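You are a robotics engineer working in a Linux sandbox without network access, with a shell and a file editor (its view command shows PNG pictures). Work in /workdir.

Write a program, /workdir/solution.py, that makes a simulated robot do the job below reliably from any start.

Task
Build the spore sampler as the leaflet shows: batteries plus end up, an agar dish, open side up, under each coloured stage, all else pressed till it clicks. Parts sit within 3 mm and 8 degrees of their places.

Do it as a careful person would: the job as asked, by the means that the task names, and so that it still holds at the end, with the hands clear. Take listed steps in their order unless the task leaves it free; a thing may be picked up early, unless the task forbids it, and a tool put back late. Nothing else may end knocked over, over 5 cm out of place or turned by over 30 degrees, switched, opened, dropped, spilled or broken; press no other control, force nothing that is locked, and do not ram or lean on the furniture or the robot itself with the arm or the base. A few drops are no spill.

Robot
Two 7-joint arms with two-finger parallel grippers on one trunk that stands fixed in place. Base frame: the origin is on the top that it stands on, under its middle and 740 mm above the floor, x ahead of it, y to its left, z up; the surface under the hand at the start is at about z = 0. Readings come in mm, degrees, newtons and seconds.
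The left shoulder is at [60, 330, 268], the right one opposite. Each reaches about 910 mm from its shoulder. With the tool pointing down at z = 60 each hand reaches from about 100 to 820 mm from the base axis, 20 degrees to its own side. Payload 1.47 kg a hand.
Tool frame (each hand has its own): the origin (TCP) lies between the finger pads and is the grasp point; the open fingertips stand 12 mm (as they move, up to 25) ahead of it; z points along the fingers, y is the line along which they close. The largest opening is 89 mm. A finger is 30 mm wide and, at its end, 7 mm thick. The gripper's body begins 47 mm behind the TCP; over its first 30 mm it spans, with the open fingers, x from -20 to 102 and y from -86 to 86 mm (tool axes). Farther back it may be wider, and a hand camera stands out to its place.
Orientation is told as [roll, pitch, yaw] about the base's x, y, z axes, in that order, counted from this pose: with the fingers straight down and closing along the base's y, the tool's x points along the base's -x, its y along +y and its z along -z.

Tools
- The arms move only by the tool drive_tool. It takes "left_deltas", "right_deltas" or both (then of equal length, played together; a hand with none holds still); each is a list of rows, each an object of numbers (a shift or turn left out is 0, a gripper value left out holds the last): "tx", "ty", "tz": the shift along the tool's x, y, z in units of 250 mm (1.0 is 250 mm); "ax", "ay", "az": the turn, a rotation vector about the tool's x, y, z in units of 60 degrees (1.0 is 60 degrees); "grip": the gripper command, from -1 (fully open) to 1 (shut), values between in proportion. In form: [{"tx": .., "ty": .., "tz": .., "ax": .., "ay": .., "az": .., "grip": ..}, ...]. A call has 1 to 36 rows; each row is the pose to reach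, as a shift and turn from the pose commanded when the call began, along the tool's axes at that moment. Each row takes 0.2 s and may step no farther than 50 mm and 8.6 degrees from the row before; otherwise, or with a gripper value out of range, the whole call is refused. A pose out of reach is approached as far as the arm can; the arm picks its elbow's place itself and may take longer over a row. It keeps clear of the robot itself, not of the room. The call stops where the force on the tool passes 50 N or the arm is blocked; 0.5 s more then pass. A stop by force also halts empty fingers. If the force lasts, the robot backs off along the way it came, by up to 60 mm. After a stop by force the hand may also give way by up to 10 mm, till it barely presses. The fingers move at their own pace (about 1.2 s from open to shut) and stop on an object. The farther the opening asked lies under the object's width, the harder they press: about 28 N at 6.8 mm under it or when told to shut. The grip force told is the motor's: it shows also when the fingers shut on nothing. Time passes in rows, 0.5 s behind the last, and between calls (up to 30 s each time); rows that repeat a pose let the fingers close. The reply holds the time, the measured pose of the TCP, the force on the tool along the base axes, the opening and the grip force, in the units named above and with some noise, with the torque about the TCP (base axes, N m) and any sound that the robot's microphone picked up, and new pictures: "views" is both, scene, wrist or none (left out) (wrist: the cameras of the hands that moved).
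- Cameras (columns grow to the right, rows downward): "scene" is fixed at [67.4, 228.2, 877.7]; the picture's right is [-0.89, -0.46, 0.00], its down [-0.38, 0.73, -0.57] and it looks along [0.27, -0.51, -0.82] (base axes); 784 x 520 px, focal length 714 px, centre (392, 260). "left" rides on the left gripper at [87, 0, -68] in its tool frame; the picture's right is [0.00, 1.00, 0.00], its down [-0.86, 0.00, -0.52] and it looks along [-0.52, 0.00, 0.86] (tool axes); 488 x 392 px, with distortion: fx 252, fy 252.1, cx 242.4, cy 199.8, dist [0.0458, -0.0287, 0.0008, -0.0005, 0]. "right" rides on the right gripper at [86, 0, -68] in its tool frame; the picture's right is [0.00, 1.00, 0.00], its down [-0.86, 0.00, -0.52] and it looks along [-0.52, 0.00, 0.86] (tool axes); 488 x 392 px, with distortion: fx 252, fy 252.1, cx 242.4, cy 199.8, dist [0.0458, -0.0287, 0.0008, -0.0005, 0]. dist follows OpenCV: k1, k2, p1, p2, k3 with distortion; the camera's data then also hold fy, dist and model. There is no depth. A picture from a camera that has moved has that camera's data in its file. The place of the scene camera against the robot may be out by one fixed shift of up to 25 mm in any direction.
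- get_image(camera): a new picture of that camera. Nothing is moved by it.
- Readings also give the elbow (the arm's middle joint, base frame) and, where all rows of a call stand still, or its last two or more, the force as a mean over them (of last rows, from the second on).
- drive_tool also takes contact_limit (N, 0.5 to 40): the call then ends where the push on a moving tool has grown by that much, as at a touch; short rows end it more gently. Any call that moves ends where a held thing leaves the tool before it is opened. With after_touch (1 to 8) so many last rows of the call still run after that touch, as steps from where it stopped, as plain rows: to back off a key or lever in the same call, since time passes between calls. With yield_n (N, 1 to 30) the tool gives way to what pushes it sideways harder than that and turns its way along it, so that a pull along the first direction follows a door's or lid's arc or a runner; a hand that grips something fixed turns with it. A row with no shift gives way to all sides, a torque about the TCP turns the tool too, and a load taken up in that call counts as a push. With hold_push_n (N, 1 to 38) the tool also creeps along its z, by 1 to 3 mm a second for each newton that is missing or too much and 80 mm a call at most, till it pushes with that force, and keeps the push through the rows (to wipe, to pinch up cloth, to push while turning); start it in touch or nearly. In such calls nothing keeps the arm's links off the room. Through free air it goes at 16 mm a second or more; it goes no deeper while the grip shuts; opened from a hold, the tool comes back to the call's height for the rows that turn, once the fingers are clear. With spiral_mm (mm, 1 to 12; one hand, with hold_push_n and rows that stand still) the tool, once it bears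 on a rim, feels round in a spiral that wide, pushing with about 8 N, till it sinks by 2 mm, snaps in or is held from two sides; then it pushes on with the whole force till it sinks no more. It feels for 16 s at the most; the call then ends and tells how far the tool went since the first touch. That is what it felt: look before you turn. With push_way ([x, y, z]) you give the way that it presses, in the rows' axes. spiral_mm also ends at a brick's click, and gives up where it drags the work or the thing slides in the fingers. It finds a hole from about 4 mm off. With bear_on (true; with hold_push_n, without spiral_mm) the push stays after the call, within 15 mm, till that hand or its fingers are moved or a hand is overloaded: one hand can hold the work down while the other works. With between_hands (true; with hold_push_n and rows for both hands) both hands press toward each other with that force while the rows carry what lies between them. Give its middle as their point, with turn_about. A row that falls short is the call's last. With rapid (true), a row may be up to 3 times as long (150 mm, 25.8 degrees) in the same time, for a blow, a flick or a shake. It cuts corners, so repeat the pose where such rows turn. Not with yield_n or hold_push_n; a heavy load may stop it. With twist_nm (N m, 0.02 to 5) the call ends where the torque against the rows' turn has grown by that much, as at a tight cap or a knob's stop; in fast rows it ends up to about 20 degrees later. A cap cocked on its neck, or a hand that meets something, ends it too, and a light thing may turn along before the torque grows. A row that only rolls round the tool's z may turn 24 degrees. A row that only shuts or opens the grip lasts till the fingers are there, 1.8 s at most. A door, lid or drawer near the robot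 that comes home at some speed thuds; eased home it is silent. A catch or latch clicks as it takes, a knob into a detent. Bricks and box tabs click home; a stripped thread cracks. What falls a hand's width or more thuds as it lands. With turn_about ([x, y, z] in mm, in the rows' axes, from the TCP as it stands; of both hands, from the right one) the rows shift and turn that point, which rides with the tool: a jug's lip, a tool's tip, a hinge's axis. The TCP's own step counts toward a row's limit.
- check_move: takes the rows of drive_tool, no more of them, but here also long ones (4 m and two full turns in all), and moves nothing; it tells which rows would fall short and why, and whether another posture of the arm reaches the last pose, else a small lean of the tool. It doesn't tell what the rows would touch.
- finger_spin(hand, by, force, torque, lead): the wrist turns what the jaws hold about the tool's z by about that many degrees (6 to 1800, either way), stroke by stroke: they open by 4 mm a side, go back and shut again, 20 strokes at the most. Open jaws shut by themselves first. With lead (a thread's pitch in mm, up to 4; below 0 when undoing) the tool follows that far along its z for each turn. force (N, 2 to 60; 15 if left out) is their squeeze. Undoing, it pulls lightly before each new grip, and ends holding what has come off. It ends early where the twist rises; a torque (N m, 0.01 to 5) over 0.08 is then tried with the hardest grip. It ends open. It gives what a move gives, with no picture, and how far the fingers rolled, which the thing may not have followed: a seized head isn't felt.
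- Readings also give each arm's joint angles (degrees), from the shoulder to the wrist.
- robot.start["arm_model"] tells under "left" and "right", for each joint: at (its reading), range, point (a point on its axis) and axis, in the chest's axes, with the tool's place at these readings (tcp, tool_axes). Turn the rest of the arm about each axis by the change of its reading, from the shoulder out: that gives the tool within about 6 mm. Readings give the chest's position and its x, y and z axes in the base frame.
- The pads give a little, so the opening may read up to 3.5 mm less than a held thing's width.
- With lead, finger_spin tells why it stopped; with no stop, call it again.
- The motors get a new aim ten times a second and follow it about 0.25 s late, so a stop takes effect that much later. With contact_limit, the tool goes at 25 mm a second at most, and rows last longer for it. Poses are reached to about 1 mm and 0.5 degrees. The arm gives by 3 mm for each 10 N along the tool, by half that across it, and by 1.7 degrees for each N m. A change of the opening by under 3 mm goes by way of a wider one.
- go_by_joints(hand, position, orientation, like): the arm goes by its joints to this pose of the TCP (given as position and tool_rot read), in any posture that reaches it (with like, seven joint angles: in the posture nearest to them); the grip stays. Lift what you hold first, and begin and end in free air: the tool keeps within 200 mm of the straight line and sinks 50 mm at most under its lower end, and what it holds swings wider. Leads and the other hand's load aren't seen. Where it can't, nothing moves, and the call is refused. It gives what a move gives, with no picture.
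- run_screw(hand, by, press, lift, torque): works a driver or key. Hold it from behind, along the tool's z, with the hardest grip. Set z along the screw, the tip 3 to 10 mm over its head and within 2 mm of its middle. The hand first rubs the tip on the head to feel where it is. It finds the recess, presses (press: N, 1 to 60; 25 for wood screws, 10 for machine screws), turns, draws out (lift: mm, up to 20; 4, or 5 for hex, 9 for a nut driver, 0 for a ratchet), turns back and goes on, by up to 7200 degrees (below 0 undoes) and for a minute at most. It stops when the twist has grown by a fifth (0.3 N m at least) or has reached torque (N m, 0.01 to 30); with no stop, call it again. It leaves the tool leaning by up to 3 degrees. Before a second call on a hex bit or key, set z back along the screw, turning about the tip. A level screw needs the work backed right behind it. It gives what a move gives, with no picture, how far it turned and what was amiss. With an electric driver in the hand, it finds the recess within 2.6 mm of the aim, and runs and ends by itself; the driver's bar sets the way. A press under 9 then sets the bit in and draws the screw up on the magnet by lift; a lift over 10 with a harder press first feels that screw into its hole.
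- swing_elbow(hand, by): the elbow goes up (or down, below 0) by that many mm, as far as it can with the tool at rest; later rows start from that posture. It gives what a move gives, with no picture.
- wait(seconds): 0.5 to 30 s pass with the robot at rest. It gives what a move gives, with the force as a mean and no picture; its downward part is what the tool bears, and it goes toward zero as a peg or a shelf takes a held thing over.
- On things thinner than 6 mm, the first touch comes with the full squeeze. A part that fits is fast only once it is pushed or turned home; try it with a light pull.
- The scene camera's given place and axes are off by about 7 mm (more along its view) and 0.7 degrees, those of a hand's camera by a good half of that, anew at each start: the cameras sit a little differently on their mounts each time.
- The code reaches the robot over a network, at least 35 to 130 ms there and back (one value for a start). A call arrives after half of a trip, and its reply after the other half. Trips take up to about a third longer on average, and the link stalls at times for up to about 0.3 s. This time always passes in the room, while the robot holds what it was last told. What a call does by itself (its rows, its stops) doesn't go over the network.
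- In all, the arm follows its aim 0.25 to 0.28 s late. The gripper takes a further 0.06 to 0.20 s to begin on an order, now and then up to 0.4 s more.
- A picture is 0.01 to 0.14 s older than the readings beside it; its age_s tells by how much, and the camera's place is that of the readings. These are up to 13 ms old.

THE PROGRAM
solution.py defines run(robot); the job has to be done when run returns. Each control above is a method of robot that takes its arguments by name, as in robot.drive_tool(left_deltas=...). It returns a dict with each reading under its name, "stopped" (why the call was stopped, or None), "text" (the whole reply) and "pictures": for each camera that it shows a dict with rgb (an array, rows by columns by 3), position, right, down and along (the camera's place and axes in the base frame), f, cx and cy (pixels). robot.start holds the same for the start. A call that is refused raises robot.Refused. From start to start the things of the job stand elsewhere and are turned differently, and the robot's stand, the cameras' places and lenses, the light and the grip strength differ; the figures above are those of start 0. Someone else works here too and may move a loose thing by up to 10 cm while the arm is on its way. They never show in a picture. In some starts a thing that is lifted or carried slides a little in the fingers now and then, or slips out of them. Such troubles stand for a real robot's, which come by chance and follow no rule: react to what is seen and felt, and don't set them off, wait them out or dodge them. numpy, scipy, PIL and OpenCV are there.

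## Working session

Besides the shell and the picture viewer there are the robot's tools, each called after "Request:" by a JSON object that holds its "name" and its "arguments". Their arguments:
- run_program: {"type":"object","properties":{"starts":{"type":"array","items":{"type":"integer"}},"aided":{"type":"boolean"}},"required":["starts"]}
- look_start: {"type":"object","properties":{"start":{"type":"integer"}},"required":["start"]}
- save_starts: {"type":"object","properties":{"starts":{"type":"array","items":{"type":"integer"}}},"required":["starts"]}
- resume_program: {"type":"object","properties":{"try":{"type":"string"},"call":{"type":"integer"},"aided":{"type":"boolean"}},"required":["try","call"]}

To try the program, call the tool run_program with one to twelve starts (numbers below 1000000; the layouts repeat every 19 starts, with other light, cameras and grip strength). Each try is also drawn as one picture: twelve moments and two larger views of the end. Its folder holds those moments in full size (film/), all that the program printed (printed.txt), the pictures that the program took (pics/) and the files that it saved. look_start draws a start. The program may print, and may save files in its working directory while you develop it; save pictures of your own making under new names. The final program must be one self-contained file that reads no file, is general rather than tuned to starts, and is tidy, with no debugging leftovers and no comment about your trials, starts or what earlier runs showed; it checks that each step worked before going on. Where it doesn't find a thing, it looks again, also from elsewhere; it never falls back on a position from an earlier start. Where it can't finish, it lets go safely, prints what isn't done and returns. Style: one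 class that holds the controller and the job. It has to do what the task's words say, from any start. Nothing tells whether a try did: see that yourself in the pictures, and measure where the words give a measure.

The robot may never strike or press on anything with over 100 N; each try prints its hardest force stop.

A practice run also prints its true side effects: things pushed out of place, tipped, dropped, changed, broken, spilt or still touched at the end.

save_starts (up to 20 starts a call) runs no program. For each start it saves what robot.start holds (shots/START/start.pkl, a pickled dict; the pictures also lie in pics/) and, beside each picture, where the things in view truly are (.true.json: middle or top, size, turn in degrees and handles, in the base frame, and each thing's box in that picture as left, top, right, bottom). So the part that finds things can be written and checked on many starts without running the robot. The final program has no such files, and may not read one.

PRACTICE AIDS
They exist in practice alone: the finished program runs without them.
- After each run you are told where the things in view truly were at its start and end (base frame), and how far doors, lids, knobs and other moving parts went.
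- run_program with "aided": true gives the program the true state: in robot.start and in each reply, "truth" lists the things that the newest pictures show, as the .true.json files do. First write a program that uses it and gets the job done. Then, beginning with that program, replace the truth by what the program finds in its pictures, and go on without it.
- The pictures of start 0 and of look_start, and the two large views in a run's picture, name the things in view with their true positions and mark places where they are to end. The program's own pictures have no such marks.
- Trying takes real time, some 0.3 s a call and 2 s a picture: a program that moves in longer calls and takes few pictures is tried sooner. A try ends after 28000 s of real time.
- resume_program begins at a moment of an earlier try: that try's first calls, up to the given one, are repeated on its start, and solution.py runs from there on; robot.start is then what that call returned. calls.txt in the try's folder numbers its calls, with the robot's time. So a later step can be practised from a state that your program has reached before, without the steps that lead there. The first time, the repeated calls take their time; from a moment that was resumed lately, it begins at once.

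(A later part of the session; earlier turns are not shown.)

View /workdir/tmp/a.png

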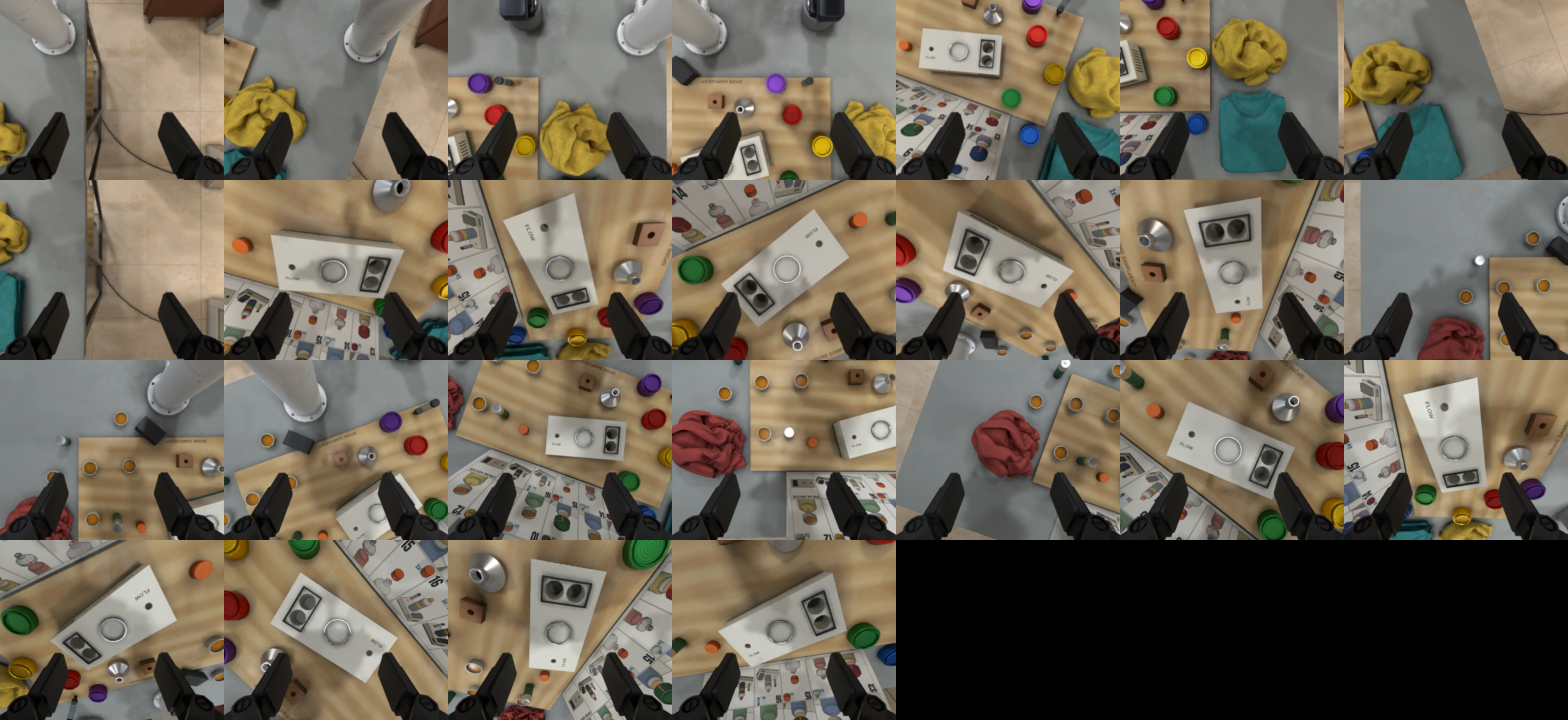

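Request:
{"name": "run_program", "arguments": {"starts": [20,21,22,24,25,26,27,28,29,30,31,32], "aided": true}}

```text
start 20: the program ran to its end; ended at 111 s after 59 calls; force stops 0; side effects: none; picture: runs/009_start20/film.png
truly, at the start (base frame, mm): sampler base middle [393.0, -130.0, 35.0], turned -90.0 degrees; agar dish middle [484.0, -94.0, 17.0], turned 66.0 degrees; agar dish middle [490.0, -202.0, 17.0], turned -60.0 degrees; agar dish middle [341.0, -273.0, 17.0], turned -177.0 degrees; agar dish middle [269.0, -496.0, 8.0], turned -80.0 degrees; agar dish middle [175.0, -333.0, 13.0], turned 9.0 degrees; sampler battery middle [447.0, -374.0, 34.0], turned 104.0 degrees; sampler battery middle [311.0, -34.0, 34.0], turned -147.0 degrees; purple jet stage middle [181.0, -135.0, 21.0], turned -151.0 degrees; blue jet stage middle [473.0, 146.0, 23.0], turned -52.0 degrees; green jet stage middle [471.0, 20.0, 23.0], turned -154.0 degrees; yellow jet stage middle [361.0, 118.0, 23.0], turned -167.0 degrees; red jet stage middle [248.0, 114.0, 23.0], turned 8.0 degrees; inlet cone middle [197.0, -15.0, 29.0], turned -91.0 degrees; dust cap middle [367.0, 49.0, 17.0], turned -176.0 degrees; flow meter middle [373.0, -366.0, 47.0], turned -59.0 degrees
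truly, at the end (base frame, mm): sampler base middle [393.0, -130.0, 35.0], turned -90.0 degrees; agar dish middle [484.0, -94.0, 17.0], turned 66.0 degrees; agar dish middle [490.0, -202.0, 17.0], turned -60.0 degrees; agar dish middle [341.0, -273.0, 17.0], turned -177.0 degrees; agar dish middle [269.0, -496.0, 8.0], turned -80.0 degrees; agar dish middle [175.0, -333.0, 13.0], turned 9.0 degrees; sampler battery middle [447.0, -374.0, 34.0], turned 104.0 degrees; sampler battery middle [311.0, -34.0, 34.0], turned -147.0 degrees; purple jet stage middle [181.0, -135.0, 21.0], turned -151.0 degrees; blue jet stage middle [473.0, 146.0, 23.0], turned -52.0 degrees; green jet stage middle [471.0, 20.0, 23.0], turned -154.0 degrees; yellow jet stage middle [361.0, 118.0, 23.0], turned -167.0 degrees; red jet stage middle [248.0, 114.0, 23.0], turned 8.0 degrees; inlet cone middle [197.0, -15.0, 29.0], turned -91.0 degrees; dust cap middle [367.0, 49.0, 17.0], turned -176.0 degrees; flow meter middle [373.0, -366.0, 47.0], turned -59.0 degrees
no cal left -155;

start 21: the program ran to its end; ended at 119 s after 61 calls; force stops 0; side effects: none; picture: runs/009_start21/film.png
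truly, at the start (base frame, mm): sampler base middle [393.0, -80.0, 35.0], turned -90.0 degrees; agar dish middle [493.0, -213.0, 17.0], turned -157.0 degrees; agar dish middle [494.0, -305.0, 17.0], turned 31.0 degrees; agar dish middle [157.0, -78.0, 8.0], turned -65.0 degrees; agar dish middle [302.0, -75.0, 17.0], turned 19.0 degrees; agar dish middle [127.0, -252.0, 8.0], turned -121.0 degrees; sampler battery middle [334.0, -339.0, 34.0], turned 29.0 degrees; sampler battery middle [418.0, -253.0, 34.0], turned -40.0 degrees; purple jet stage middle [364.0, 116.0, 23.0], turned 136.0 degrees; blue jet stage middle [468.0, 205.0, 23.0], turned -90.0 degrees; green jet stage middle [483.0, 115.0, 23.0], turned -90.0 degrees; yellow jet stage middle [253.0, -8.0, 23.0], turned 178.0 degrees; red jet stage middle [212.0, 194.0, 23.0], turned -116.0 degrees; inlet cone middle [177.0, 110.0, 27.0], turned -84.0 degrees; dust cap middle [479.0, -34.0, 17.0], turned -66.0 degrees; flow meter middle [475.0, -112.0, 47.0], turned -107.0 degrees
truly, at the end (base frame, mm): sampler base middle [393.0, -80.0, 35.0], turned -90.0 degrees; agar dish middle [493.0, -213.0, 17.0], turned -157.0 degrees; agar dish middle [494.0, -305.0, 17.0], turned 31.0 degrees; agar dish middle [157.0, -78.0, 8.0], turned -65.0 degrees; agar dish middle [302.0, -75.0, 17.0], turned 19.0 degrees; agar dish middle [127.0, -252.0, 8.0], turned -121.0 degrees; sampler battery middle [334.0, -339.0, 34.0], turned 29.0 degrees; sampler battery middle [418.0, -253.0, 34.0], turned -40.0 degrees; purple jet stage middle [364.0, 116.0, 23.0], turned 136.0 degrees; blue jet stage middle [468.0, 205.0, 23.0], turned -90.0 degrees; green jet stage middle [483.0, 115.0, 23.0], turned -90.0 degrees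; yellow jet stage middle [253.0, -8.0, 23.0], turned 178.0 degrees; red jet stage middle [212.0, 194.0, 23.0], turned -116.0 degrees; inlet cone middle [177.0, 110.0, 27.0], turned -84.0 degrees; dust cap middle [479.0, -34.0, 17.0], turned -66.0 degrees; flow meter middle [475.0, -112.0, 47.0], turned -107.0 degrees

start 22: the program ran to its end; ended at 115 s after 61 calls; force stops 0; side effects: none; picture: runs/009_start22/film.png
truly, at the start (base frame, mm): sampler base middle [393.0, 20.0, 35.0], turned -90.0 degrees; agar dish middle [296.0, -174.0, 17.0], turned 6.0 degrees; agar dish middle [288.0, -111.0, 17.0], turned 89.0 degrees; agar dish middle [165.0, -244.0, 8.0], turned -160.0 degrees; agar dish middle [243.0, -237.0, 17.0], turned -44.0 degrees; agar dish middle [129.0, 63.0, 8.0], turned 178.0 degrees; sampler battery middle [504.0, 98.0, 34.0], turned 168.0 degrees; sampler battery middle [381.0, -150.0, 34.0], turned -109.0 degrees; purple jet stage middle [402.0, 195.0, 23.0], turned -18.0 degrees; blue jet stage middle [272.0, 173.0, 23.0], turned 24.0 degrees; green jet stage middle [483.0, 215.0, 23.0], turned -90.0 degrees; yellow jet stage middle [172.0, 187.0, 19.0], turned -68.0 degrees; red jet stage middle [391.0, 304.0, 23.0], turned 159.0 degrees; inlet cone middle [552.0, 307.0, 25.0], turned 163.0 degrees; dust cap middle [241.0, -30.0, 17.0], turned -121.0 degrees; flow meter middle [295.0, 39.0, 47.0], turned -15.0 degrees
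truly, at the end (base frame, mm): sampler base middle [393.0, 20.0, 35.0], turned -90.0 degrees; agar dish middle [296.0, -174.0, 17.0], turned 6.0 degrees; agar dish middle [288.0, -111.0, 17.0], turned 89.0 degrees; agar dish middle [165.0, -244.0, 8.0], turned -160.0 degrees; agar dish middle [243.0, -237.0, 17.0], turned -44.0 degrees; agar dish middle [129.0, 63.0, 8.0], turned 178.0 degrees; sampler battery middle [504.0, 98.0, 34.0], turned 168.0 degrees; sampler battery middle [381.0, -150.0, 34.0], turned -109.0 degrees; purple jet stage middle [402.0, 195.0, 23.0], turned -18.0 degrees; blue jet stage middle [272.0, 173.0, 23.0], turned 24.0 degrees; green jet stage middle [483.0, 215.0, 23.0], turned -90.0 degrees; yellow jet stage middle [172.0, 187.0, 19.0], turned -68.0 degrees; red jet stage middle [391.0, 304.0, 23.0], turned 159.0 degrees; inlet cone middle [552.0, 307.0, 25.0], turned 163.0 degrees; dust cap middle [241.0, -30.0, 17.0], turned -121.0 degrees; flow meter middle [295.0, 39.0, 47.0], turned -15.0 degrees

start 24: the program ran to its end; ended at 114 s after 61 calls; force stops 0; side effects: none; picture: runs/009_start24/film.png
truly, at the start (base frame, mm): sampler base middle [394.0, -87.0, 35.0], turned -166.0 degrees; agar dish middle [328.0, 25.0, 17.0], turned -32.0 degrees; agar dish middle [374.0, -238.0, 17.0], turned -36.0 degrees; agar dish middle [385.0, -307.0, 17.0], turned 129.0 degrees; agar dish middle [302.0, -363.0, 12.0], turned -171.0 degrees; agar dish middle [173.0, -257.0, 12.0], turned 146.0 degrees; sampler battery middle [313.0, -251.0, 34.0], turned 178.0 degrees; sampler battery middle [571.0, -301.0, 13.0], turned -99.0 degrees; purple jet stage middle [417.0, 81.0, 23.0], turned 40.0 degrees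; blue jet stage middle [505.0, 246.0, 23.0], turned 85.0 degrees; green jet stage middle [483.0, 165.0, 23.0], turned -90.0 degrees; yellow jet stage middle [383.0, 174.0, 23.0], turned -33.0 degrees; red jet stage middle [178.0, 55.0, 20.0], turned -159.0 degrees; inlet cone middle [218.0, 156.0, 29.0], turned -109.0 degrees; dust cap middle [215.0, -186.0, 17.0], turned 45.0 degrees; flow meter middle [307.0, 96.0, 47.0], turned -144.0 degrees
truly, at the end (base frame, mm): sampler base middle [394.0, -87.0, 35.0], turned -166.0 degrees; agar dish middle [328.0, 25.0, 17.0], turned -32.0 degrees; agar dish middle [374.0, -238.0, 17.0], turned -36.0 degrees; agar dish middle [385.0, -307.0, 17.0], turned 129.0 degrees; agar dish middle [302.0, -363.0, 12.0], turned -171.0 degrees; agar dish middle [173.0, -257.0, 12.0], turned 146.0 degrees; sampler battery middle [313.0, -251.0, 34.0], turned 178.0 degrees; sampler battery middle [571.0, -301.0, 13.0], turned -99.0 degrees; purple jet stage middle [417.0, 81.0, 23.0], turned 40.0 degrees; blue jet stage middle [505.0, 246.0, 23.0], turned 85.0 degrees; green jet stage middle [483.0, 165.0, 23.0], turned -90.0 degrees; yellow jet stage middle [383.0, 174.0, 23.0], turned -33.0 degrees; red jet stage middle [178.0, 55.0, 20.0], turned -159.0 degrees; inlet cone middle [218.0, 156.0, 29.0], turned -109.0 degrees; dust cap middle [215.0, -186.0, 17.0], turned 45.0 degrees; flow meter middle [307.0, 96.0, 47.0], turned -144.0 degrees

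start 25: the program ran to its end; ended at 113 s after 59 calls; force stops 0; side effects: none; picture: runs/009_start25/film.png
truly, at the start (base frame, mm): sampler base middle [393.0, -130.0, 35.0], turned -90.0 degrees; agar dish middle [296.0, -406.0, 17.0], turned -113.0 degrees; agar dish middle [418.0, -413.0, 17.0], turned -26.0 degrees; agar dish middle [485.0, -182.0, 17.0], turned -149.0 degrees; agar dish middle [225.0, -342.0, 17.0], turned 172.0 degrees; agar dish middle [123.0, -79.0, 8.0], turned -96.0 degrees; sampler battery middle [303.0, -139.0, 34.0], turned 102.0 degrees; sampler battery middle [258.0, 6.0, 34.0], turned 144.0 degrees; purple jet stage middle [280.0, -202.0, 23.0], turned 75.0 degrees; blue jet stage middle [536.0, 156.0, 21.0], turned -172.0 degrees; green jet stage middle [487.0, 28.0, 23.0], turned -176.0 degrees; yellow jet stage middle [197.0, 117.0, 23.0], turned -97.0 degrees; red jet stage middle [366.0, 26.0, 23.0], turned -27.0 degrees; inlet cone middle [165.0, -210.0, 25.0], turned 104.0 degrees; dust cap middle [381.0, 94.0, 17.0], turned 164.0 degrees; flow meter middle [304.0, -298.0, 47.0], turned 136.0 degrees
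truly, at the end (base frame, mm): sampler base middle [393.0, -130.0, 35.0], turned -90.0 degrees; agar dish middle [296.0, -406.0, 17.0], turned -113.0 degrees; agar dish middle [418.0, -413.0, 17.0], turned -26.0 degrees; agar dish middle [485.0, -182.0, 17.0], turned -149.0 degrees; agar dish middle [225.0, -342.0, 17.0], turned 172.0 degrees; agar dish middle [123.0, -79.0, 8.0], turned -96.0 degrees; sampler battery middle [303.0, -139.0, 34.0], turned 102.0 degrees; sampler battery middle [258.0, 6.0, 34.0], turned 144.0 degrees; purple jet stage middle [280.0, -202.0, 23.0], turned 75.0 degrees; blue jet stage middle [536.0, 156.0, 21.0], turned -172.0 degrees; green jet stage middle [487.0, 28.0, 23.0], turned -176.0 degrees; yellow jet stage middle [197.0, 117.0, 23.0], turned -97.0 degrees; red jet stage middle [366.0, 26.0, 23.0], turned -27.0 degrees; inlet cone middle [165.0, -210.0, 25.0], turned 104.0 degrees; dust cap middle [381.0, 94.0, 17.0], turned 164.0 degrees; flow meter middle [304.0, -298.0, 47.0], turned 136.0 degrees
no cal left -155;

start 26: the program ran to its end; ended at 114 s after 59 calls; force stops 0; side effects: none; picture: runs/009_start26/film.png
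truly, at the start (base frame, mm): sampler base middle [393.0, 120.0, 35.0], turned -90.0 degrees; agar dish middle [576.0, -167.0, 8.0], turned -117.0 degrees; agar dish middle [481.0, -142.0, 17.0], turned -78.0 degrees; agar dish middle [103.0, -56.0, 8.0], turned -136.0 degrees; agar dish middle [289.0, -307.0, 8.0], turned 122.0 degrees; agar dish middle [146.0, -148.0, 8.0], turned -167.0 degrees; sampler battery middle [408.0, -42.0, 34.0], turned 159.0 degrees; sampler battery middle [413.0, -166.0, 34.0], turned 67.0 degrees; purple jet stage middle [226.0, 365.0, 23.0], turned 11.0 degrees; blue jet stage middle [492.0, 403.0, 23.0], turned 22.0 degrees; green jet stage middle [483.0, 315.0, 23.0], turned -90.0 degrees; yellow jet stage middle [381.0, 361.0, 23.0], turned 109.0 degrees; red jet stage middle [303.0, 355.0, 23.0], turned -90.0 degrees; inlet cone middle [269.0, 192.0, 29.0], turned 89.0 degrees; dust cap middle [353.0, 283.0, 17.0], turned -67.0 degrees; flow meter middle [306.0, 65.0, 47.0], turned 140.0 degrees
truly, at the end (base frame, mm): sampler base middle [393.0, 120.0, 35.0], turned -90.0 degrees; agar dish middle [576.0, -167.0, 8.0], turned -117.0 degrees; agar dish middle [481.0, -142.0, 17.0], turned -78.0 degrees; agar dish middle [103.0, -56.0, 8.0], turned -136.0 degrees; agar dish middle [289.0, -307.0, 8.0], turned 122.0 degrees; agar dish middle [146.0, -148.0, 8.0], turned -167.0 degrees; sampler battery middle [408.0, -42.0, 34.0], turned 159.0 degrees; sampler battery middle [413.0, -166.0, 34.0], turned 67.0 degrees; purple jet stage middle [226.0, 365.0, 23.0], turned 11.0 degrees; blue jet stage middle [492.0, 403.0, 23.0], turned 22.0 degrees; green jet stage middle [483.0, 315.0, 23.0], turned -90.0 degrees; yellow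 jet stage middle [381.0, 361.0, 23.0], turned 109.0 degrees; red jet stage middle [303.0, 355.0, 23.0], turned -90.0 degrees; inlet cone middle [269.0, 192.0, 29.0], turned 89.0 degrees; dust cap middle [353.0, 283.0, 17.0], turned -67.0 degrees; flow meter middle [306.0, 65.0, 47.0], turned 140.0 degrees
no cal right -155;

start 27: the program ran to its end; ended at 110 s after 59 calls; force stops 0; side effects: none; picture: runs/009_start27/film.png
truly, at the start (base frame, mm): sampler base middle [393.0, -280.0, 35.0], turned -90.0 degrees; agar dish middle [486.0, -278.0, 17.0], turned 42.0 degrees; agar dish middle [478.0, -352.0, 17.0], turned 170.0 degrees; agar dish middle [202.0, -336.0, 17.0], turned 163.0 degrees; agar dish middle [292.0, -393.0, 17.0], turned -113.0 degrees; agar dish middle [180.0, -222.0, 14.0], turned -97.0 degrees; sampler battery middle [111.0, -453.0, 25.0], turned -163.0 degrees; sampler battery middle [413.0, -544.0, 34.0], turned -106.0 degrees; purple jet stage middle [403.0, -97.0, 23.0], turned 9.0 degrees; blue jet stage middle [588.0, -15.0, 14.0], turned 164.0 degrees; green jet stage middle [432.0, -11.0, 23.0], turned -89.0 degrees; yellow jet stage middle [233.0, -38.0, 23.0], turned 33.0 degrees; red jet stage middle [319.0, -70.0, 23.0], turned -5.0 degrees; inlet cone middle [196.0, -133.0, 29.0], turned -65.0 degrees; dust cap middle [300.0, -167.0, 17.0], turned 8.0 degrees; flow meter middle [309.0, -251.0, 47.0], turned 140.0 degrees
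truly, at the end (base frame, mm): sampler base middle [393.0, -280.0, 35.0], turned -90.0 degrees; agar dish middle [486.0, -278.0, 17.0], turned 42.0 degrees; agar dish middle [478.0, -352.0, 17.0], turned 170.0 degrees; agar dish middle [202.0, -336.0, 17.0], turned 163.0 degrees; agar dish middle [292.0, -393.0, 17.0], turned -113.0 degrees; agar dish middle [180.0, -222.0, 14.0], turned -97.0 degrees; sampler battery middle [111.0, -453.0, 25.0], turned -163.0 degrees; sampler battery middle [413.0, -544.0, 34.0], turned -106.0 degrees; purple jet stage middle [403.0, -97.0, 23.0], turned 9.0 degrees; blue jet stage middle [588.0, -15.0, 14.0], turned 164.0 degrees; green jet stage middle [432.0, -11.0, 23.0], turned -89.0 degrees; yellow jet stage middle [233.0, -38.0, 23.0], turned 33.0 degrees; red jet stage middle [319.0, -70.0, 23.0], turned -5.0 degrees; inlet cone middle [196.0, -133.0, 29.0], turned -65.0 degrees; dust cap middle [300.0, -167.0, 17.0], turned 8.0 degrees; flow meter middle [309.0, -251.0, 47.0], turned 140.0 degrees
no cal left -155;

start 28: the program ran to its end; ended at 118 s after 61 calls; force stops 0; side effects: none; picture: runs/009_start28/film.png
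truly, at the start (base frame, mm): sampler base middle [365.0, -103.0, 35.0], turned 88.0 degrees; agar dish middle [301.0, -247.0, 17.0], turned 31.0 degrees; agar dish middle [471.0, -104.0, 17.0], turned 161.0 degrees; agar dish middle [235.0, -232.0, 17.0], turned 105.0 degrees; agar dish middle [451.0, -316.0, 17.0], turned 95.0 degrees; agar dish middle [148.0, -247.0, 8.0], turned -127.0 degrees; sampler battery middle [398.0, -266.0, 34.0], turned -70.0 degrees; sampler battery middle [104.0, -111.0, 25.0], turned -163.0 degrees; purple jet stage middle [470.0, 8.0, 23.0], turned 107.0 degrees; blue jet stage middle [468.0, 205.0, 23.0], turned -90.0 degrees; green jet stage middle [176.0, 140.0, 20.0], turned 174.0 degrees; yellow jet stage middle [388.0, 195.0, 23.0], turned -73.0 degrees; red jet stage middle [303.0, 155.0, 23.0], turned -90.0 degrees; inlet cone middle [316.0, 62.0, 29.0], turned -10.0 degrees; dust cap middle [219.0, -93.0, 17.0], turned -3.0 degrees; flow meter middle [454.0, 84.0, 47.0], turned 147.0 degrees
truly, at the end (base frame, mm): sampler base middle [365.0, -103.0, 35.0], turned 88.0 degrees; agar dish middle [301.0, -247.0, 17.0], turned 31.0 degrees; agar dish middle [471.0, -104.0, 17.0], turned 161.0 degrees; agar dish middle [235.0, -232.0, 17.0], turned 105.0 degrees; agar dish middle [451.0, -316.0, 17.0], turned 95.0 degrees; agar dish middle [148.0, -247.0, 8.0], turned -127.0 degrees; sampler battery middle [398.0, -266.0, 34.0], turned -70.0 degrees; sampler battery middle [104.0, -111.0, 25.0], turned -163.0 degrees; purple jet stage middle [470.0, 8.0, 23.0], turned 107.0 degrees; blue jet stage middle [468.0, 205.0, 23.0], turned -90.0 degrees; green jet stage middle [176.0, 140.0, 20.0], turned 174.0 degrees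; yellow jet stage middle [388.0, 195.0, 23.0], turned -73.0 degrees; red jet stage middle [303.0, 155.0, 23.0], turned -90.0 degrees; inlet cone middle [316.0, 62.0, 29.0], turned -10.0 degrees; dust cap middle [219.0, -93.0, 17.0], turned -3.0 degrees; flow meter middle [454.0, 84.0, 47.0], turned 147.0 degrees

start 29: the program ran to its end; ended at 109 s after 59 calls; force stops 0; side effects: none; picture: runs/009_start29/film.png
truly, at the start (base frame, mm): sampler base middle [393.0, -180.0, 35.0], turned -90.0 degrees; agar dish middle [344.0, -550.0, 8.0], turned -88.0 degrees; agar dish middle [459.0, -366.0, 17.0], turned -94.0 degrees; agar dish middle [225.0, -376.0, 17.0], turned -141.0 degrees; agar dish middle [492.0, -272.0, 17.0], turned 163.0 degrees; agar dish middle [106.0, -459.0, 8.0], turned -35.0 degrees; sampler battery middle [281.0, -315.0, 34.0], turned -178.0 degrees; sampler battery middle [394.0, -460.0, 34.0], turned 18.0 degrees; purple jet stage middle [397.0, -12.0, 23.0], turned -126.0 degrees; blue jet stage middle [468.0, 105.0, 23.0], turned -90.0 degrees; green jet stage middle [260.0, -114.0, 23.0], turned 112.0 degrees; yellow jet stage middle [378.0, 105.0, 23.0], turned -90.0 degrees; red jet stage middle [158.0, -160.0, 14.0], turned -67.0 degrees; inlet cone middle [175.0, 45.0, 26.0], turned -131.0 degrees; dust cap middle [191.0, -230.0, 17.0], turned 69.0 degrees; flow meter middle [155.0, -27.0, 38.0], turned -58.0 degrees
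truly, at the end (base frame, mm): sampler base middle [393.0, -180.0, 35.0], turned -90.0 degrees; agar dish middle [344.0, -550.0, 8.0], turned -88.0 degrees; agar dish middle [459.0, -366.0, 17.0], turned -94.0 degrees; agar dish middle [225.0, -376.0, 17.0], turned -141.0 degrees; agar dish middle [492.0, -272.0, 17.0], turned 163.0 degrees; agar dish middle [106.0, -459.0, 8.0], turned -35.0 degrees; sampler battery middle [281.0, -315.0, 34.0], turned -178.0 degrees; sampler battery middle [394.0, -460.0, 34.0], turned 18.0 degrees; purple jet stage middle [397.0, -12.0, 23.0], turned -126.0 degrees; blue jet stage middle [468.0, 105.0, 23.0], turned -90.0 degrees; green jet stage middle [260.0, -114.0, 23.0], turned 112.0 degrees; yellow jet stage middle [378.0, 105.0, 23.0], turned -90.0 degrees; red jet stage middle [158.0, -160.0, 14.0], turned -67.0 degrees; inlet cone middle [175.0, 45.0, 26.0], turned -131.0 degrees; dust cap middle [191.0, -230.0, 17.0], turned 69.0 degrees; flow meter middle [155.0, -27.0, 38.0], turned -58.0 degrees
no cal left -155;

start 30: the program ran to its end; ended at 115 s after 61 calls; force stops 0; side effects: none; picture: runs/009_start30/film.png
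truly, at the start (base frame, mm): sampler base middle [393.0, -80.0, 35.0], turned -90.0 degrees; agar dish middle [491.0, -165.0, 17.0], turned 43.0 degrees; agar dish middle [195.0, -208.0, 17.0], turned -54.0 degrees; agar dish middle [387.0, -335.0, 17.0], turned -43.0 degrees; agar dish middle [173.0, -281.0, 12.0], turned -45.0 degrees; agar dish middle [297.0, -98.0, 17.0], turned -71.0 degrees; sampler battery middle [148.0, -43.0, 25.0], turned -125.0 degrees; sampler battery middle [572.0, -340.0, 25.0], turned -10.0 degrees; purple jet stage middle [378.0, 81.0, 23.0], turned -49.0 degrees; blue jet stage middle [468.0, 205.0, 23.0], turned -90.0 degrees; green jet stage middle [544.0, 182.0, 19.0], turned -101.0 degrees; yellow jet stage middle [390.0, 201.0, 23.0], turned 23.0 degrees; red jet stage middle [283.0, 129.0, 23.0], turned -13.0 degrees; inlet cone middle [179.0, 164.0, 27.0], turned -62.0 degrees; dust cap middle [299.0, -225.0, 17.0], turned 144.0 degrees; flow meter middle [203.0, -19.0, 47.0], turned -10.0 degrees
truly, at the end (base frame, mm): sampler base middle [393.0, -80.0, 35.0], turned -90.0 degrees; agar dish middle [491.0, -165.0, 17.0], turned 43.0 degrees; agar dish middle [195.0, -208.0, 17.0], turned -54.0 degrees; agar dish middle [387.0, -335.0, 17.0], turned -43.0 degrees; agar dish middle [173.0, -281.0, 12.0], turned -45.0 degrees; agar dish middle [297.0, -98.0, 17.0], turned -71.0 degrees; sampler battery middle [148.0, -43.0, 25.0], turned -125.0 degrees; sampler battery middle [572.0, -340.0, 25.0], turned -10.0 degrees; purple jet stage middle [378.0, 81.0, 23.0], turned -49.0 degrees; blue jet stage middle [468.0, 205.0, 23.0], turned -90.0 degrees; green jet stage middle [544.0, 182.0, 19.0], turned -101.0 degrees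; yellow jet stage middle [390.0, 201.0, 23.0], turned 23.0 degrees; red jet stage middle [283.0, 129.0, 23.0], turned -13.0 degrees; inlet cone middle [179.0, 164.0, 27.0], turned -62.0 degrees; dust cap middle [299.0, -225.0, 17.0], turned 144.0 degrees; flow meter middle [203.0, -19.0, 47.0], turned -10.0 degrees

start 31: the program ran to its end; ended at 112 s after 59 calls; force stops 0; side effects: none; picture: runs/009_start31/film.png
truly, at the start (base frame, mm): sampler base middle [393.0, -280.0, 35.0], turned -90.0 degrees; agar dish middle [535.0, -551.0, 14.0], turned 82.0 degrees; agar dish middle [53.0, -545.0, 8.0], turned -87.0 degrees; agar dish middle [314.0, -304.0, 17.0], turned -50.0 degrees; agar dish middle [162.0, -641.0, 8.0], turned 113.0 degrees; agar dish middle [449.0, -473.0, 17.0], turned -150.0 degrees; sampler battery middle [228.0, -487.0, 34.0], turned 37.0 degrees; sampler battery middle [193.0, -334.0, 34.0], turned -17.0 degrees; purple jet stage middle [213.0, -22.0, 23.0], turned 125.0 degrees; blue jet stage middle [502.0, 4.0, 23.0], turned -123.0 degrees; green jet stage middle [483.0, -85.0, 23.0], turned -90.0 degrees; yellow jet stage middle [408.0, 0.0, 23.0], turned 180.0 degrees; red jet stage middle [380.0, -103.0, 23.0], turned -137.0 degrees; inlet cone middle [227.0, -129.0, 29.0], turned -135.0 degrees; dust cap middle [326.0, -494.0, 17.0], turned 72.0 degrees; flow meter middle [153.0, -224.0, 38.0], turned -172.0 degrees
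truly, at the end (base frame, mm): sampler base middle [393.0, -280.0, 35.0], turned -90.0 degrees; agar dish middle [535.0, -551.0, 14.0], turned 82.0 degrees; agar dish middle [53.0, -545.0, 8.0], turned -87.0 degrees; agar dish middle [314.0, -304.0, 17.0], turned -50.0 degrees; agar dish middle [162.0, -641.0, 8.0], turned 113.0 degrees; agar dish middle [449.0, -473.0, 17.0], turned -150.0 degrees; sampler battery middle [228.0, -487.0, 34.0], turned 37.0 degrees; sampler battery middle [193.0, -334.0, 34.0], turned -17.0 degrees; purple jet stage middle [213.0, -22.0, 23.0], turned 125.0 degrees; blue jet stage middle [502.0, 4.0, 23.0], turned -123.0 degrees; green jet stage middle [483.0, -85.0, 23.0], turned -90.0 degrees; yellow jet stage middle [408.0, 0.0, 23.0], turned 180.0 degrees; red jet stage middle [380.0, -103.0, 23.0], turned -137.0 degrees; inlet cone middle [227.0, -129.0, 29.0], turned -135.0 degrees; dust cap middle [326.0, -494.0, 17.0], turned 72.0 degrees; flow meter middle [153.0, -224.0, 38.0], turned -172.0 degrees
no cal left -155;

start 32: the program ran to its end; ended at 114 s after 61 calls; force stops 0; side effects: none; picture: runs/009_start32/film.png
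truly, at the start (base frame, mm): sampler base middle [451.0, -35.0, 35.0], turned -100.0 degrees; agar dish middle [337.0, -116.0, 17.0], turned -177.0 degrees; agar dish middle [126.0, -115.0, 8.0], turned 4.0 degrees; agar dish middle [177.0, -265.0, 13.0], turned -176.0 degrees; agar dish middle [348.0, -247.0, 17.0], turned 64.0 degrees; agar dish middle [595.0, -374.0, 8.0], turned 80.0 degrees; sampler battery middle [150.0, 52.0, 13.0], turned 89.0 degrees; sampler battery middle [312.0, -482.0, 25.0], turned 161.0 degrees; purple jet stage middle [256.0, -21.0, 23.0], turned 32.0 degrees; blue jet stage middle [536.0, 195.0, 21.0], turned -176.0 degrees; green jet stage middle [483.0, 115.0, 23.0], turned -90.0 degrees; yellow jet stage middle [378.0, 205.0, 23.0], turned -90.0 degrees; red jet stage middle [284.0, 164.0, 23.0], turned 31.0 degrees; inlet cone middle [311.0, 71.0, 29.0], turned -67.0 degrees; dust cap middle [217.0, -95.0, 17.0], turned 13.0 degrees; flow meter middle [332.0, -61.0, 47.0], turned 117.0 degrees
truly, at the end (base frame, mm): sampler base middle [451.0, -35.0, 35.0], turned -100.0 degrees; agar dish middle [337.0, -116.0, 17.0], turned -177.0 degrees; agar dish middle [126.0, -115.0, 8.0], turned 4.0 degrees; agar dish middle [177.0, -265.0, 13.0], turned -176.0 degrees; agar dish middle [348.0, -247.0, 17.0], turned 64.0 degrees; agar dish middle [595.0, -374.0, 8.0], turned 80.0 degrees; sampler battery middle [312.0, -482.0, 25.0], turned 161.0 degrees; purple jet stage middle [256.0, -21.0, 23.0], turned 32.0 degrees; blue jet stage middle [536.0, 195.0, 21.0], turned -176.0 degrees; green jet stage middle [483.0, 115.0, 23.0], turned -90.0 degrees; yellow jet stage middle [378.0, 205.0, 23.0], turned -90.0 degrees; inlet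 cone middle [311.0, 71.0, 29.0], turned -67.0 degrees; dust cap middle [217.0, -95.0, 17.0], turned 13.0 degrees; flow meter middle [332.0, -61.0, 47.0], turned 117.0 degrees; battery cover middle [228.0, -384.0, 20.0], turned 2.0 degrees
```

```bash
cd /workdir; ls -l --time-style=full-iso runs/009_start*/pics.pkl | cut -c40-; df -h . | tail -1
```

```text
12-21 19:55:12.534134334 +0000 runs/009_start20/pics.pkl
12-21 19:56:29.390136983 +0000 runs/009_start21/pics.pkl
12-21 19:55:19.530134575 +0000 runs/009_start22/pics.pkl
12-21 19:55:51.166135665 +0000 runs/009_start24/pics.pkl
12-21 19:55:49.104231117 +0000 runs/009_start25/pics.pkl
12-21 19:56:28.410136949 +0000 runs/009_start26/pics.pkl
12-21 19:55:46.182135493 +0000 runs/009_start27/pics.pkl
12-21 19:55:23.278134704 +0000 runs/009_start28/pics.pkl
12-21 19:56:25.334136843 +0000 runs/009_start29/pics.pkl
12-21 19:55:47.098135525 +0000 runs/009_start30/pics.pkl
12-21 19:56:21.958136726 +0000 runs/009_start31/pics.pkl
12-21 19:55:24.226134737 +0000 runs/009_start32/pics.pkl
/dev/vda        252G  1.9G   80G   3% /
```

Request:
{"name": "run_program", "arguments": {"starts": [33,34,35,36,37], "aided": true}}

```text
start 33: the program ran to its end; ended at 117 s after 61 calls; force stops 0; side effects: none; picture: runs/010_start33/film.png
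truly, at the start (base frame, mm): sampler base middle [393.0, -80.0, 35.0], turned -90.0 degrees; agar dish middle [252.0, -234.0, 17.0], turned -7.0 degrees; agar dish middle [542.0, -366.0, 13.0], turned -13.0 degrees; agar dish middle [411.0, -296.0, 17.0], turned -18.0 degrees; agar dish middle [297.0, -107.0, 17.0], turned -9.0 degrees; agar dish middle [155.0, -185.0, 8.0], turned -132.0 degrees; sampler battery middle [295.0, -167.0, 34.0], turned 6.0 degrees; sampler battery middle [328.0, -364.0, 34.0], turned -17.0 degrees; purple jet stage middle [303.0, 79.0, 23.0], turned -122.0 degrees; blue jet stage middle [468.0, 205.0, 23.0], turned -90.0 degrees; green jet stage middle [483.0, 115.0, 23.0], turned -90.0 degrees; yellow jet stage middle [211.0, 171.0, 23.0], turned 5.0 degrees; red jet stage middle [292.0, 168.0, 23.0], turned -123.0 degrees; inlet cone middle [203.0, -101.0, 29.0], turned 74.0 degrees; dust cap middle [179.0, 30.0, 13.0], turned -96.0 degrees; flow meter middle [246.0, -164.0, 47.0], turned 12.0 degrees
truly, at the end (base frame, mm): sampler base middle [393.0, -80.0, 35.0], turned -90.0 degrees; agar dish middle [252.0, -234.0, 17.0], turned -7.0 degrees; agar dish middle [542.0, -366.0, 13.0], turned -13.0 degrees; agar dish middle [411.0, -296.0, 17.0], turned -18.0 degrees; agar dish middle [297.0, -107.0, 17.0], turned -9.0 degrees; agar dish middle [155.0, -185.0, 8.0], turned -132.0 degrees; sampler battery middle [295.0, -167.0, 34.0], turned 6.0 degrees; sampler battery middle [328.0, -364.0, 34.0], turned -17.0 degrees; purple jet stage middle [303.0, 79.0, 23.0], turned -122.0 degrees; blue jet stage middle [468.0, 205.0, 23.0], turned -90.0 degrees; green jet stage middle [483.0, 115.0, 23.0], turned -90.0 degrees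; yellow jet stage middle [211.0, 171.0, 23.0], turned 5.0 degrees; red jet stage middle [292.0, 168.0, 23.0], turned -123.0 degrees; inlet cone middle [203.0, -101.0, 29.0], turned 74.0 degrees; dust cap middle [179.0, 30.0, 13.0], turned -96.0 degrees; flow meter middle [246.0, -164.0, 47.0], turned 12.0 degrees

start 34: the program ran to its end; ended at 109 s after 59 calls; force stops 0; side effects: none; picture: runs/010_start34/film.png
truly, at the start (base frame, mm): sampler base middle [393.0, -130.0, 35.0], turned -90.0 degrees; agar dish middle [494.0, -144.0, 17.0], turned 69.0 degrees; agar dish middle [456.0, -292.0, 17.0], turned 159.0 degrees; agar dish middle [260.0, -371.0, 17.0], turned 74.0 degrees; agar dish middle [200.0, -301.0, 17.0], turned 122.0 degrees; agar dish middle [378.0, -334.0, 17.0], turned 167.0 degrees; sampler battery middle [227.0, -97.0, 34.0], turned 51.0 degrees; sampler battery middle [302.0, -73.0, 34.0], turned -121.0 degrees; purple jet stage middle [380.0, 48.0, 23.0], turned 115.0 degrees; blue jet stage middle [480.0, 89.0, 23.0], turned -61.0 degrees; green jet stage middle [271.0, 151.0, 23.0], turned 57.0 degrees; yellow jet stage middle [380.0, 136.0, 23.0], turned -120.0 degrees; red jet stage middle [175.0, 11.0, 20.0], turned -81.0 degrees; inlet cone middle [167.0, -173.0, 25.0], turned -5.0 degrees; dust cap middle [228.0, -188.0, 17.0], turned -95.0 degrees; flow meter middle [271.0, -179.0, 47.0], turned -94.0 degrees
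truly, at the end (base frame, mm): sampler base middle [393.0, -130.0, 35.0], turned -90.0 degrees; agar dish middle [494.0, -144.0, 17.0], turned 69.0 degrees; agar dish middle [456.0, -292.0, 17.0], turned 159.0 degrees; agar dish middle [260.0, -371.0, 17.0], turned 74.0 degrees; agar dish middle [200.0, -301.0, 17.0], turned 122.0 degrees; agar dish middle [378.0, -334.0, 17.0], turned 167.0 degrees; sampler battery middle [227.0, -97.0, 34.0], turned 51.0 degrees; sampler battery middle [302.0, -73.0, 34.0], turned -121.0 degrees; purple jet stage middle [380.0, 48.0, 23.0], turned 115.0 degrees; blue jet stage middle [480.0, 89.0, 23.0], turned -61.0 degrees; green jet stage middle [271.0, 151.0, 23.0], turned 57.0 degrees; yellow jet stage middle [380.0, 136.0, 23.0], turned -120.0 degrees; red jet stage middle [175.0, 11.0, 20.0], turned -81.0 degrees; inlet cone middle [167.0, -173.0, 25.0], turned -5.0 degrees; dust cap middle [228.0, -188.0, 17.0], turned -95.0 degrees; flow meter middle [271.0, -179.0, 47.0], turned -94.0 degrees
no cal left -155;

start 35: the program ran to its end; ended at 112 s after 59 calls; force stops 0; side effects: none; picture: runs/010_start35/film.png
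truly, at the start (base frame, mm): sampler base middle [394.0, -218.0, 35.0], turned 80.0 degrees; agar dish middle [437.0, -7.0, 17.0], turned -92.0 degrees; agar dish middle [567.0, -297.0, 8.0], turned -78.0 degrees; agar dish middle [236.0, -441.0, 8.0], turned -80.0 degrees; agar dish middle [265.0, -191.0, 17.0], turned -25.0 degrees; sampler battery middle [447.0, 97.0, 34.0], turned -24.0 degrees; sampler battery middle [256.0, 91.0, 34.0], turned -43.0 degrees; purple jet stage middle [345.0, 101.0, 23.0], turned 84.0 degrees; blue jet stage middle [418.0, 255.0, 23.0], turned -90.0 degrees; green jet stage middle [433.0, 165.0, 23.0], turned -90.0 degrees; yellow jet stage middle [328.0, 255.0, 23.0], turned -90.0 degrees; red jet stage middle [233.0, 229.0, 23.0], turned 57.0 degrees; inlet cone middle [125.0, 183.0, 26.0], turned 108.0 degrees; dust cap middle [159.0, 110.0, 17.0], turned -67.0 degrees; flow meter middle [236.0, -364.0, 38.0], turned 104.0 degrees; spore sampler leaflet middle [579.0, -30.0, 133.0], turned -90.0 degrees
truly, at the end (base frame, mm): sampler base middle [394.0, -218.0, 35.0], turned 80.0 degrees; agar dish middle [567.0, -297.0, 8.0], turned -78.0 degrees; agar dish middle [236.0, -441.0, 8.0], turned -80.0 degrees; agar dish middle [151.0, -212.0, 17.0], turned 7.0 degrees; agar dish middle [265.0, -191.0, 17.0], turned -25.0 degrees; inlet cone middle [125.0, 183.0, 26.0], turned 108.0 degrees; dust cap middle [159.0, 110.0, 17.0], turned -67.0 degrees; flow meter middle [236.0, -364.0, 38.0], turned 104.0 degrees; battery cover middle [121.0, -56.0, 16.0], turned -5.0 degrees
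no cal left -155;

start 36: the program ran to its end; ended at 114 s after 59 calls; force stops 0; side effects: none; picture: runs/010_start36/film.png
truly, at the start (base frame, mm): sampler base middle [393.0, -130.0, 35.0], turned -90.0 degrees; agar dish middle [264.0, -278.0, 17.0], turned 77.0 degrees; agar dish middle [249.0, -489.0, 8.0], turned 133.0 degrees; agar dish middle [485.0, -64.0, 17.0], turned 61.0 degrees; agar dish middle [304.0, -192.0, 17.0], turned 101.0 degrees; agar dish middle [205.0, -148.0, 17.0], turned 100.0 degrees; sampler battery middle [130.0, -226.0, 25.0], turned 47.0 degrees; sampler battery middle [363.0, -426.0, 34.0], turned 33.0 degrees; purple jet stage middle [563.0, 132.0, 14.0], turned 178.0 degrees; blue jet stage middle [468.0, 155.0, 23.0], turned -90.0 degrees; green jet stage middle [479.0, 47.0, 23.0], turned -109.0 degrees; yellow jet stage middle [315.0, 97.0, 23.0], turned 170.0 degrees; red jet stage middle [190.0, 111.0, 23.0], turned 81.0 degrees; inlet cone middle [191.0, -70.0, 29.0], turned 115.0 degrees; dust cap middle [174.0, 8.0, 8.0], turned -62.0 degrees; flow meter middle [211.0, -238.0, 47.0], turned -119.0 degrees
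truly, at the end (base frame, mm): sampler base middle [393.0, -130.0, 35.0], turned -90.0 degrees; agar dish middle [264.0, -278.0, 17.0], turned 77.0 degrees; agar dish middle [249.0, -489.0, 8.0], turned 133.0 degrees; agar dish middle [485.0, -64.0, 17.0], turned 61.0 degrees; agar dish middle [304.0, -192.0, 17.0], turned 101.0 degrees; agar dish middle [205.0, -148.0, 17.0], turned 100.0 degrees; sampler battery middle [130.0, -226.0, 25.0], turned 47.0 degrees; sampler battery middle [363.0, -426.0, 34.0], turned 33.0 degrees; purple jet stage middle [563.0, 132.0, 14.0], turned 178.0 degrees; blue jet stage middle [468.0, 155.0, 23.0], turned -90.0 degrees; green jet stage middle [479.0, 47.0, 23.0], turned -109.0 degrees; yellow jet stage middle [315.0, 97.0, 23.0], turned 170.0 degrees; red jet stage middle [190.0, 111.0, 23.0], turned 81.0 degrees; inlet cone middle [191.0, -70.0, 29.0], turned 115.0 degrees; dust cap middle [174.0, 8.0, 8.0], turned -62.0 degrees; flow meter middle [211.0, -238.0, 47.0], turned -119.0 degrees
no cal left -155;

start 37: the program ran to its end; ended at 113 s after 61 calls; force stops 0; side effects: none; picture: runs/010_start37/film.png
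truly, at the start (base frame, mm): sampler base middle [393.0, -80.0, 35.0], turned -90.0 degrees; agar dish middle [426.0, -229.0, 17.0], turned -87.0 degrees; agar dish middle [477.0, -351.0, 17.0], turned 28.0 degrees; agar dish middle [495.0, 9.0, 17.0], turned -85.0 degrees; agar dish middle [579.0, -368.0, 8.0], turned 147.0 degrees; agar dish middle [414.0, -340.0, 17.0], turned 75.0 degrees; sampler battery middle [401.0, -287.0, 34.0], turned 83.0 degrees; sampler battery middle [354.0, -445.0, 25.0], turned -12.0 degrees; purple jet stage middle [193.0, 166.0, 23.0], turned 179.0 degrees; blue jet stage middle [388.0, 92.0, 23.0], turned -122.0 degrees; green jet stage middle [590.0, 191.0, 14.0], turned 30.0 degrees; yellow jet stage middle [378.0, 205.0, 23.0], turned -90.0 degrees; red jet stage middle [140.0, 86.0, 14.0], turned -165.0 degrees; inlet cone middle [173.0, -24.0, 26.0], turned 168.0 degrees; dust cap middle [116.0, -115.0, 8.0], turned 40.0 degrees; flow meter middle [203.0, -202.0, 47.0], turned 106.0 degrees
truly, at the end (base frame, mm): sampler base middle [393.0, -80.0, 35.0], turned -90.0 degrees; agar dish middle [426.0, -229.0, 17.0], turned -87.0 degrees; agar dish middle [477.0, -351.0, 17.0], turned 28.0 degrees; agar dish middle [495.0, 9.0, 17.0], turned -85.0 degrees; agar dish middle [579.0, -368.0, 8.0], turned 147.0 degrees; agar dish middle [414.0, -340.0, 17.0], turned 75.0 degrees; sampler battery middle [401.0, -287.0, 34.0], turned 83.0 degrees; sampler battery middle [354.0, -445.0, 25.0], turned -12.0 degrees; purple jet stage middle [193.0, 166.0, 23.0], turned 179.0 degrees; blue jet stage middle [388.0, 92.0, 23.0], turned -122.0 degrees; green jet stage middle [590.0, 191.0, 14.0], turned 30.0 degrees; red jet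 stage middle [140.0, 86.0, 14.0], turned -165.0 degrees; inlet cone middle [173.0, -24.0, 26.0], turned 168.0 degrees; dust cap middle [116.0, -115.0, 8.0], turned 40.0 degrees; flow meter middle [203.0, -202.0, 47.0], turned 106.0 degrees; battery cover middle [208.0, -353.0, 20.0], turned 82.0 degrees
```

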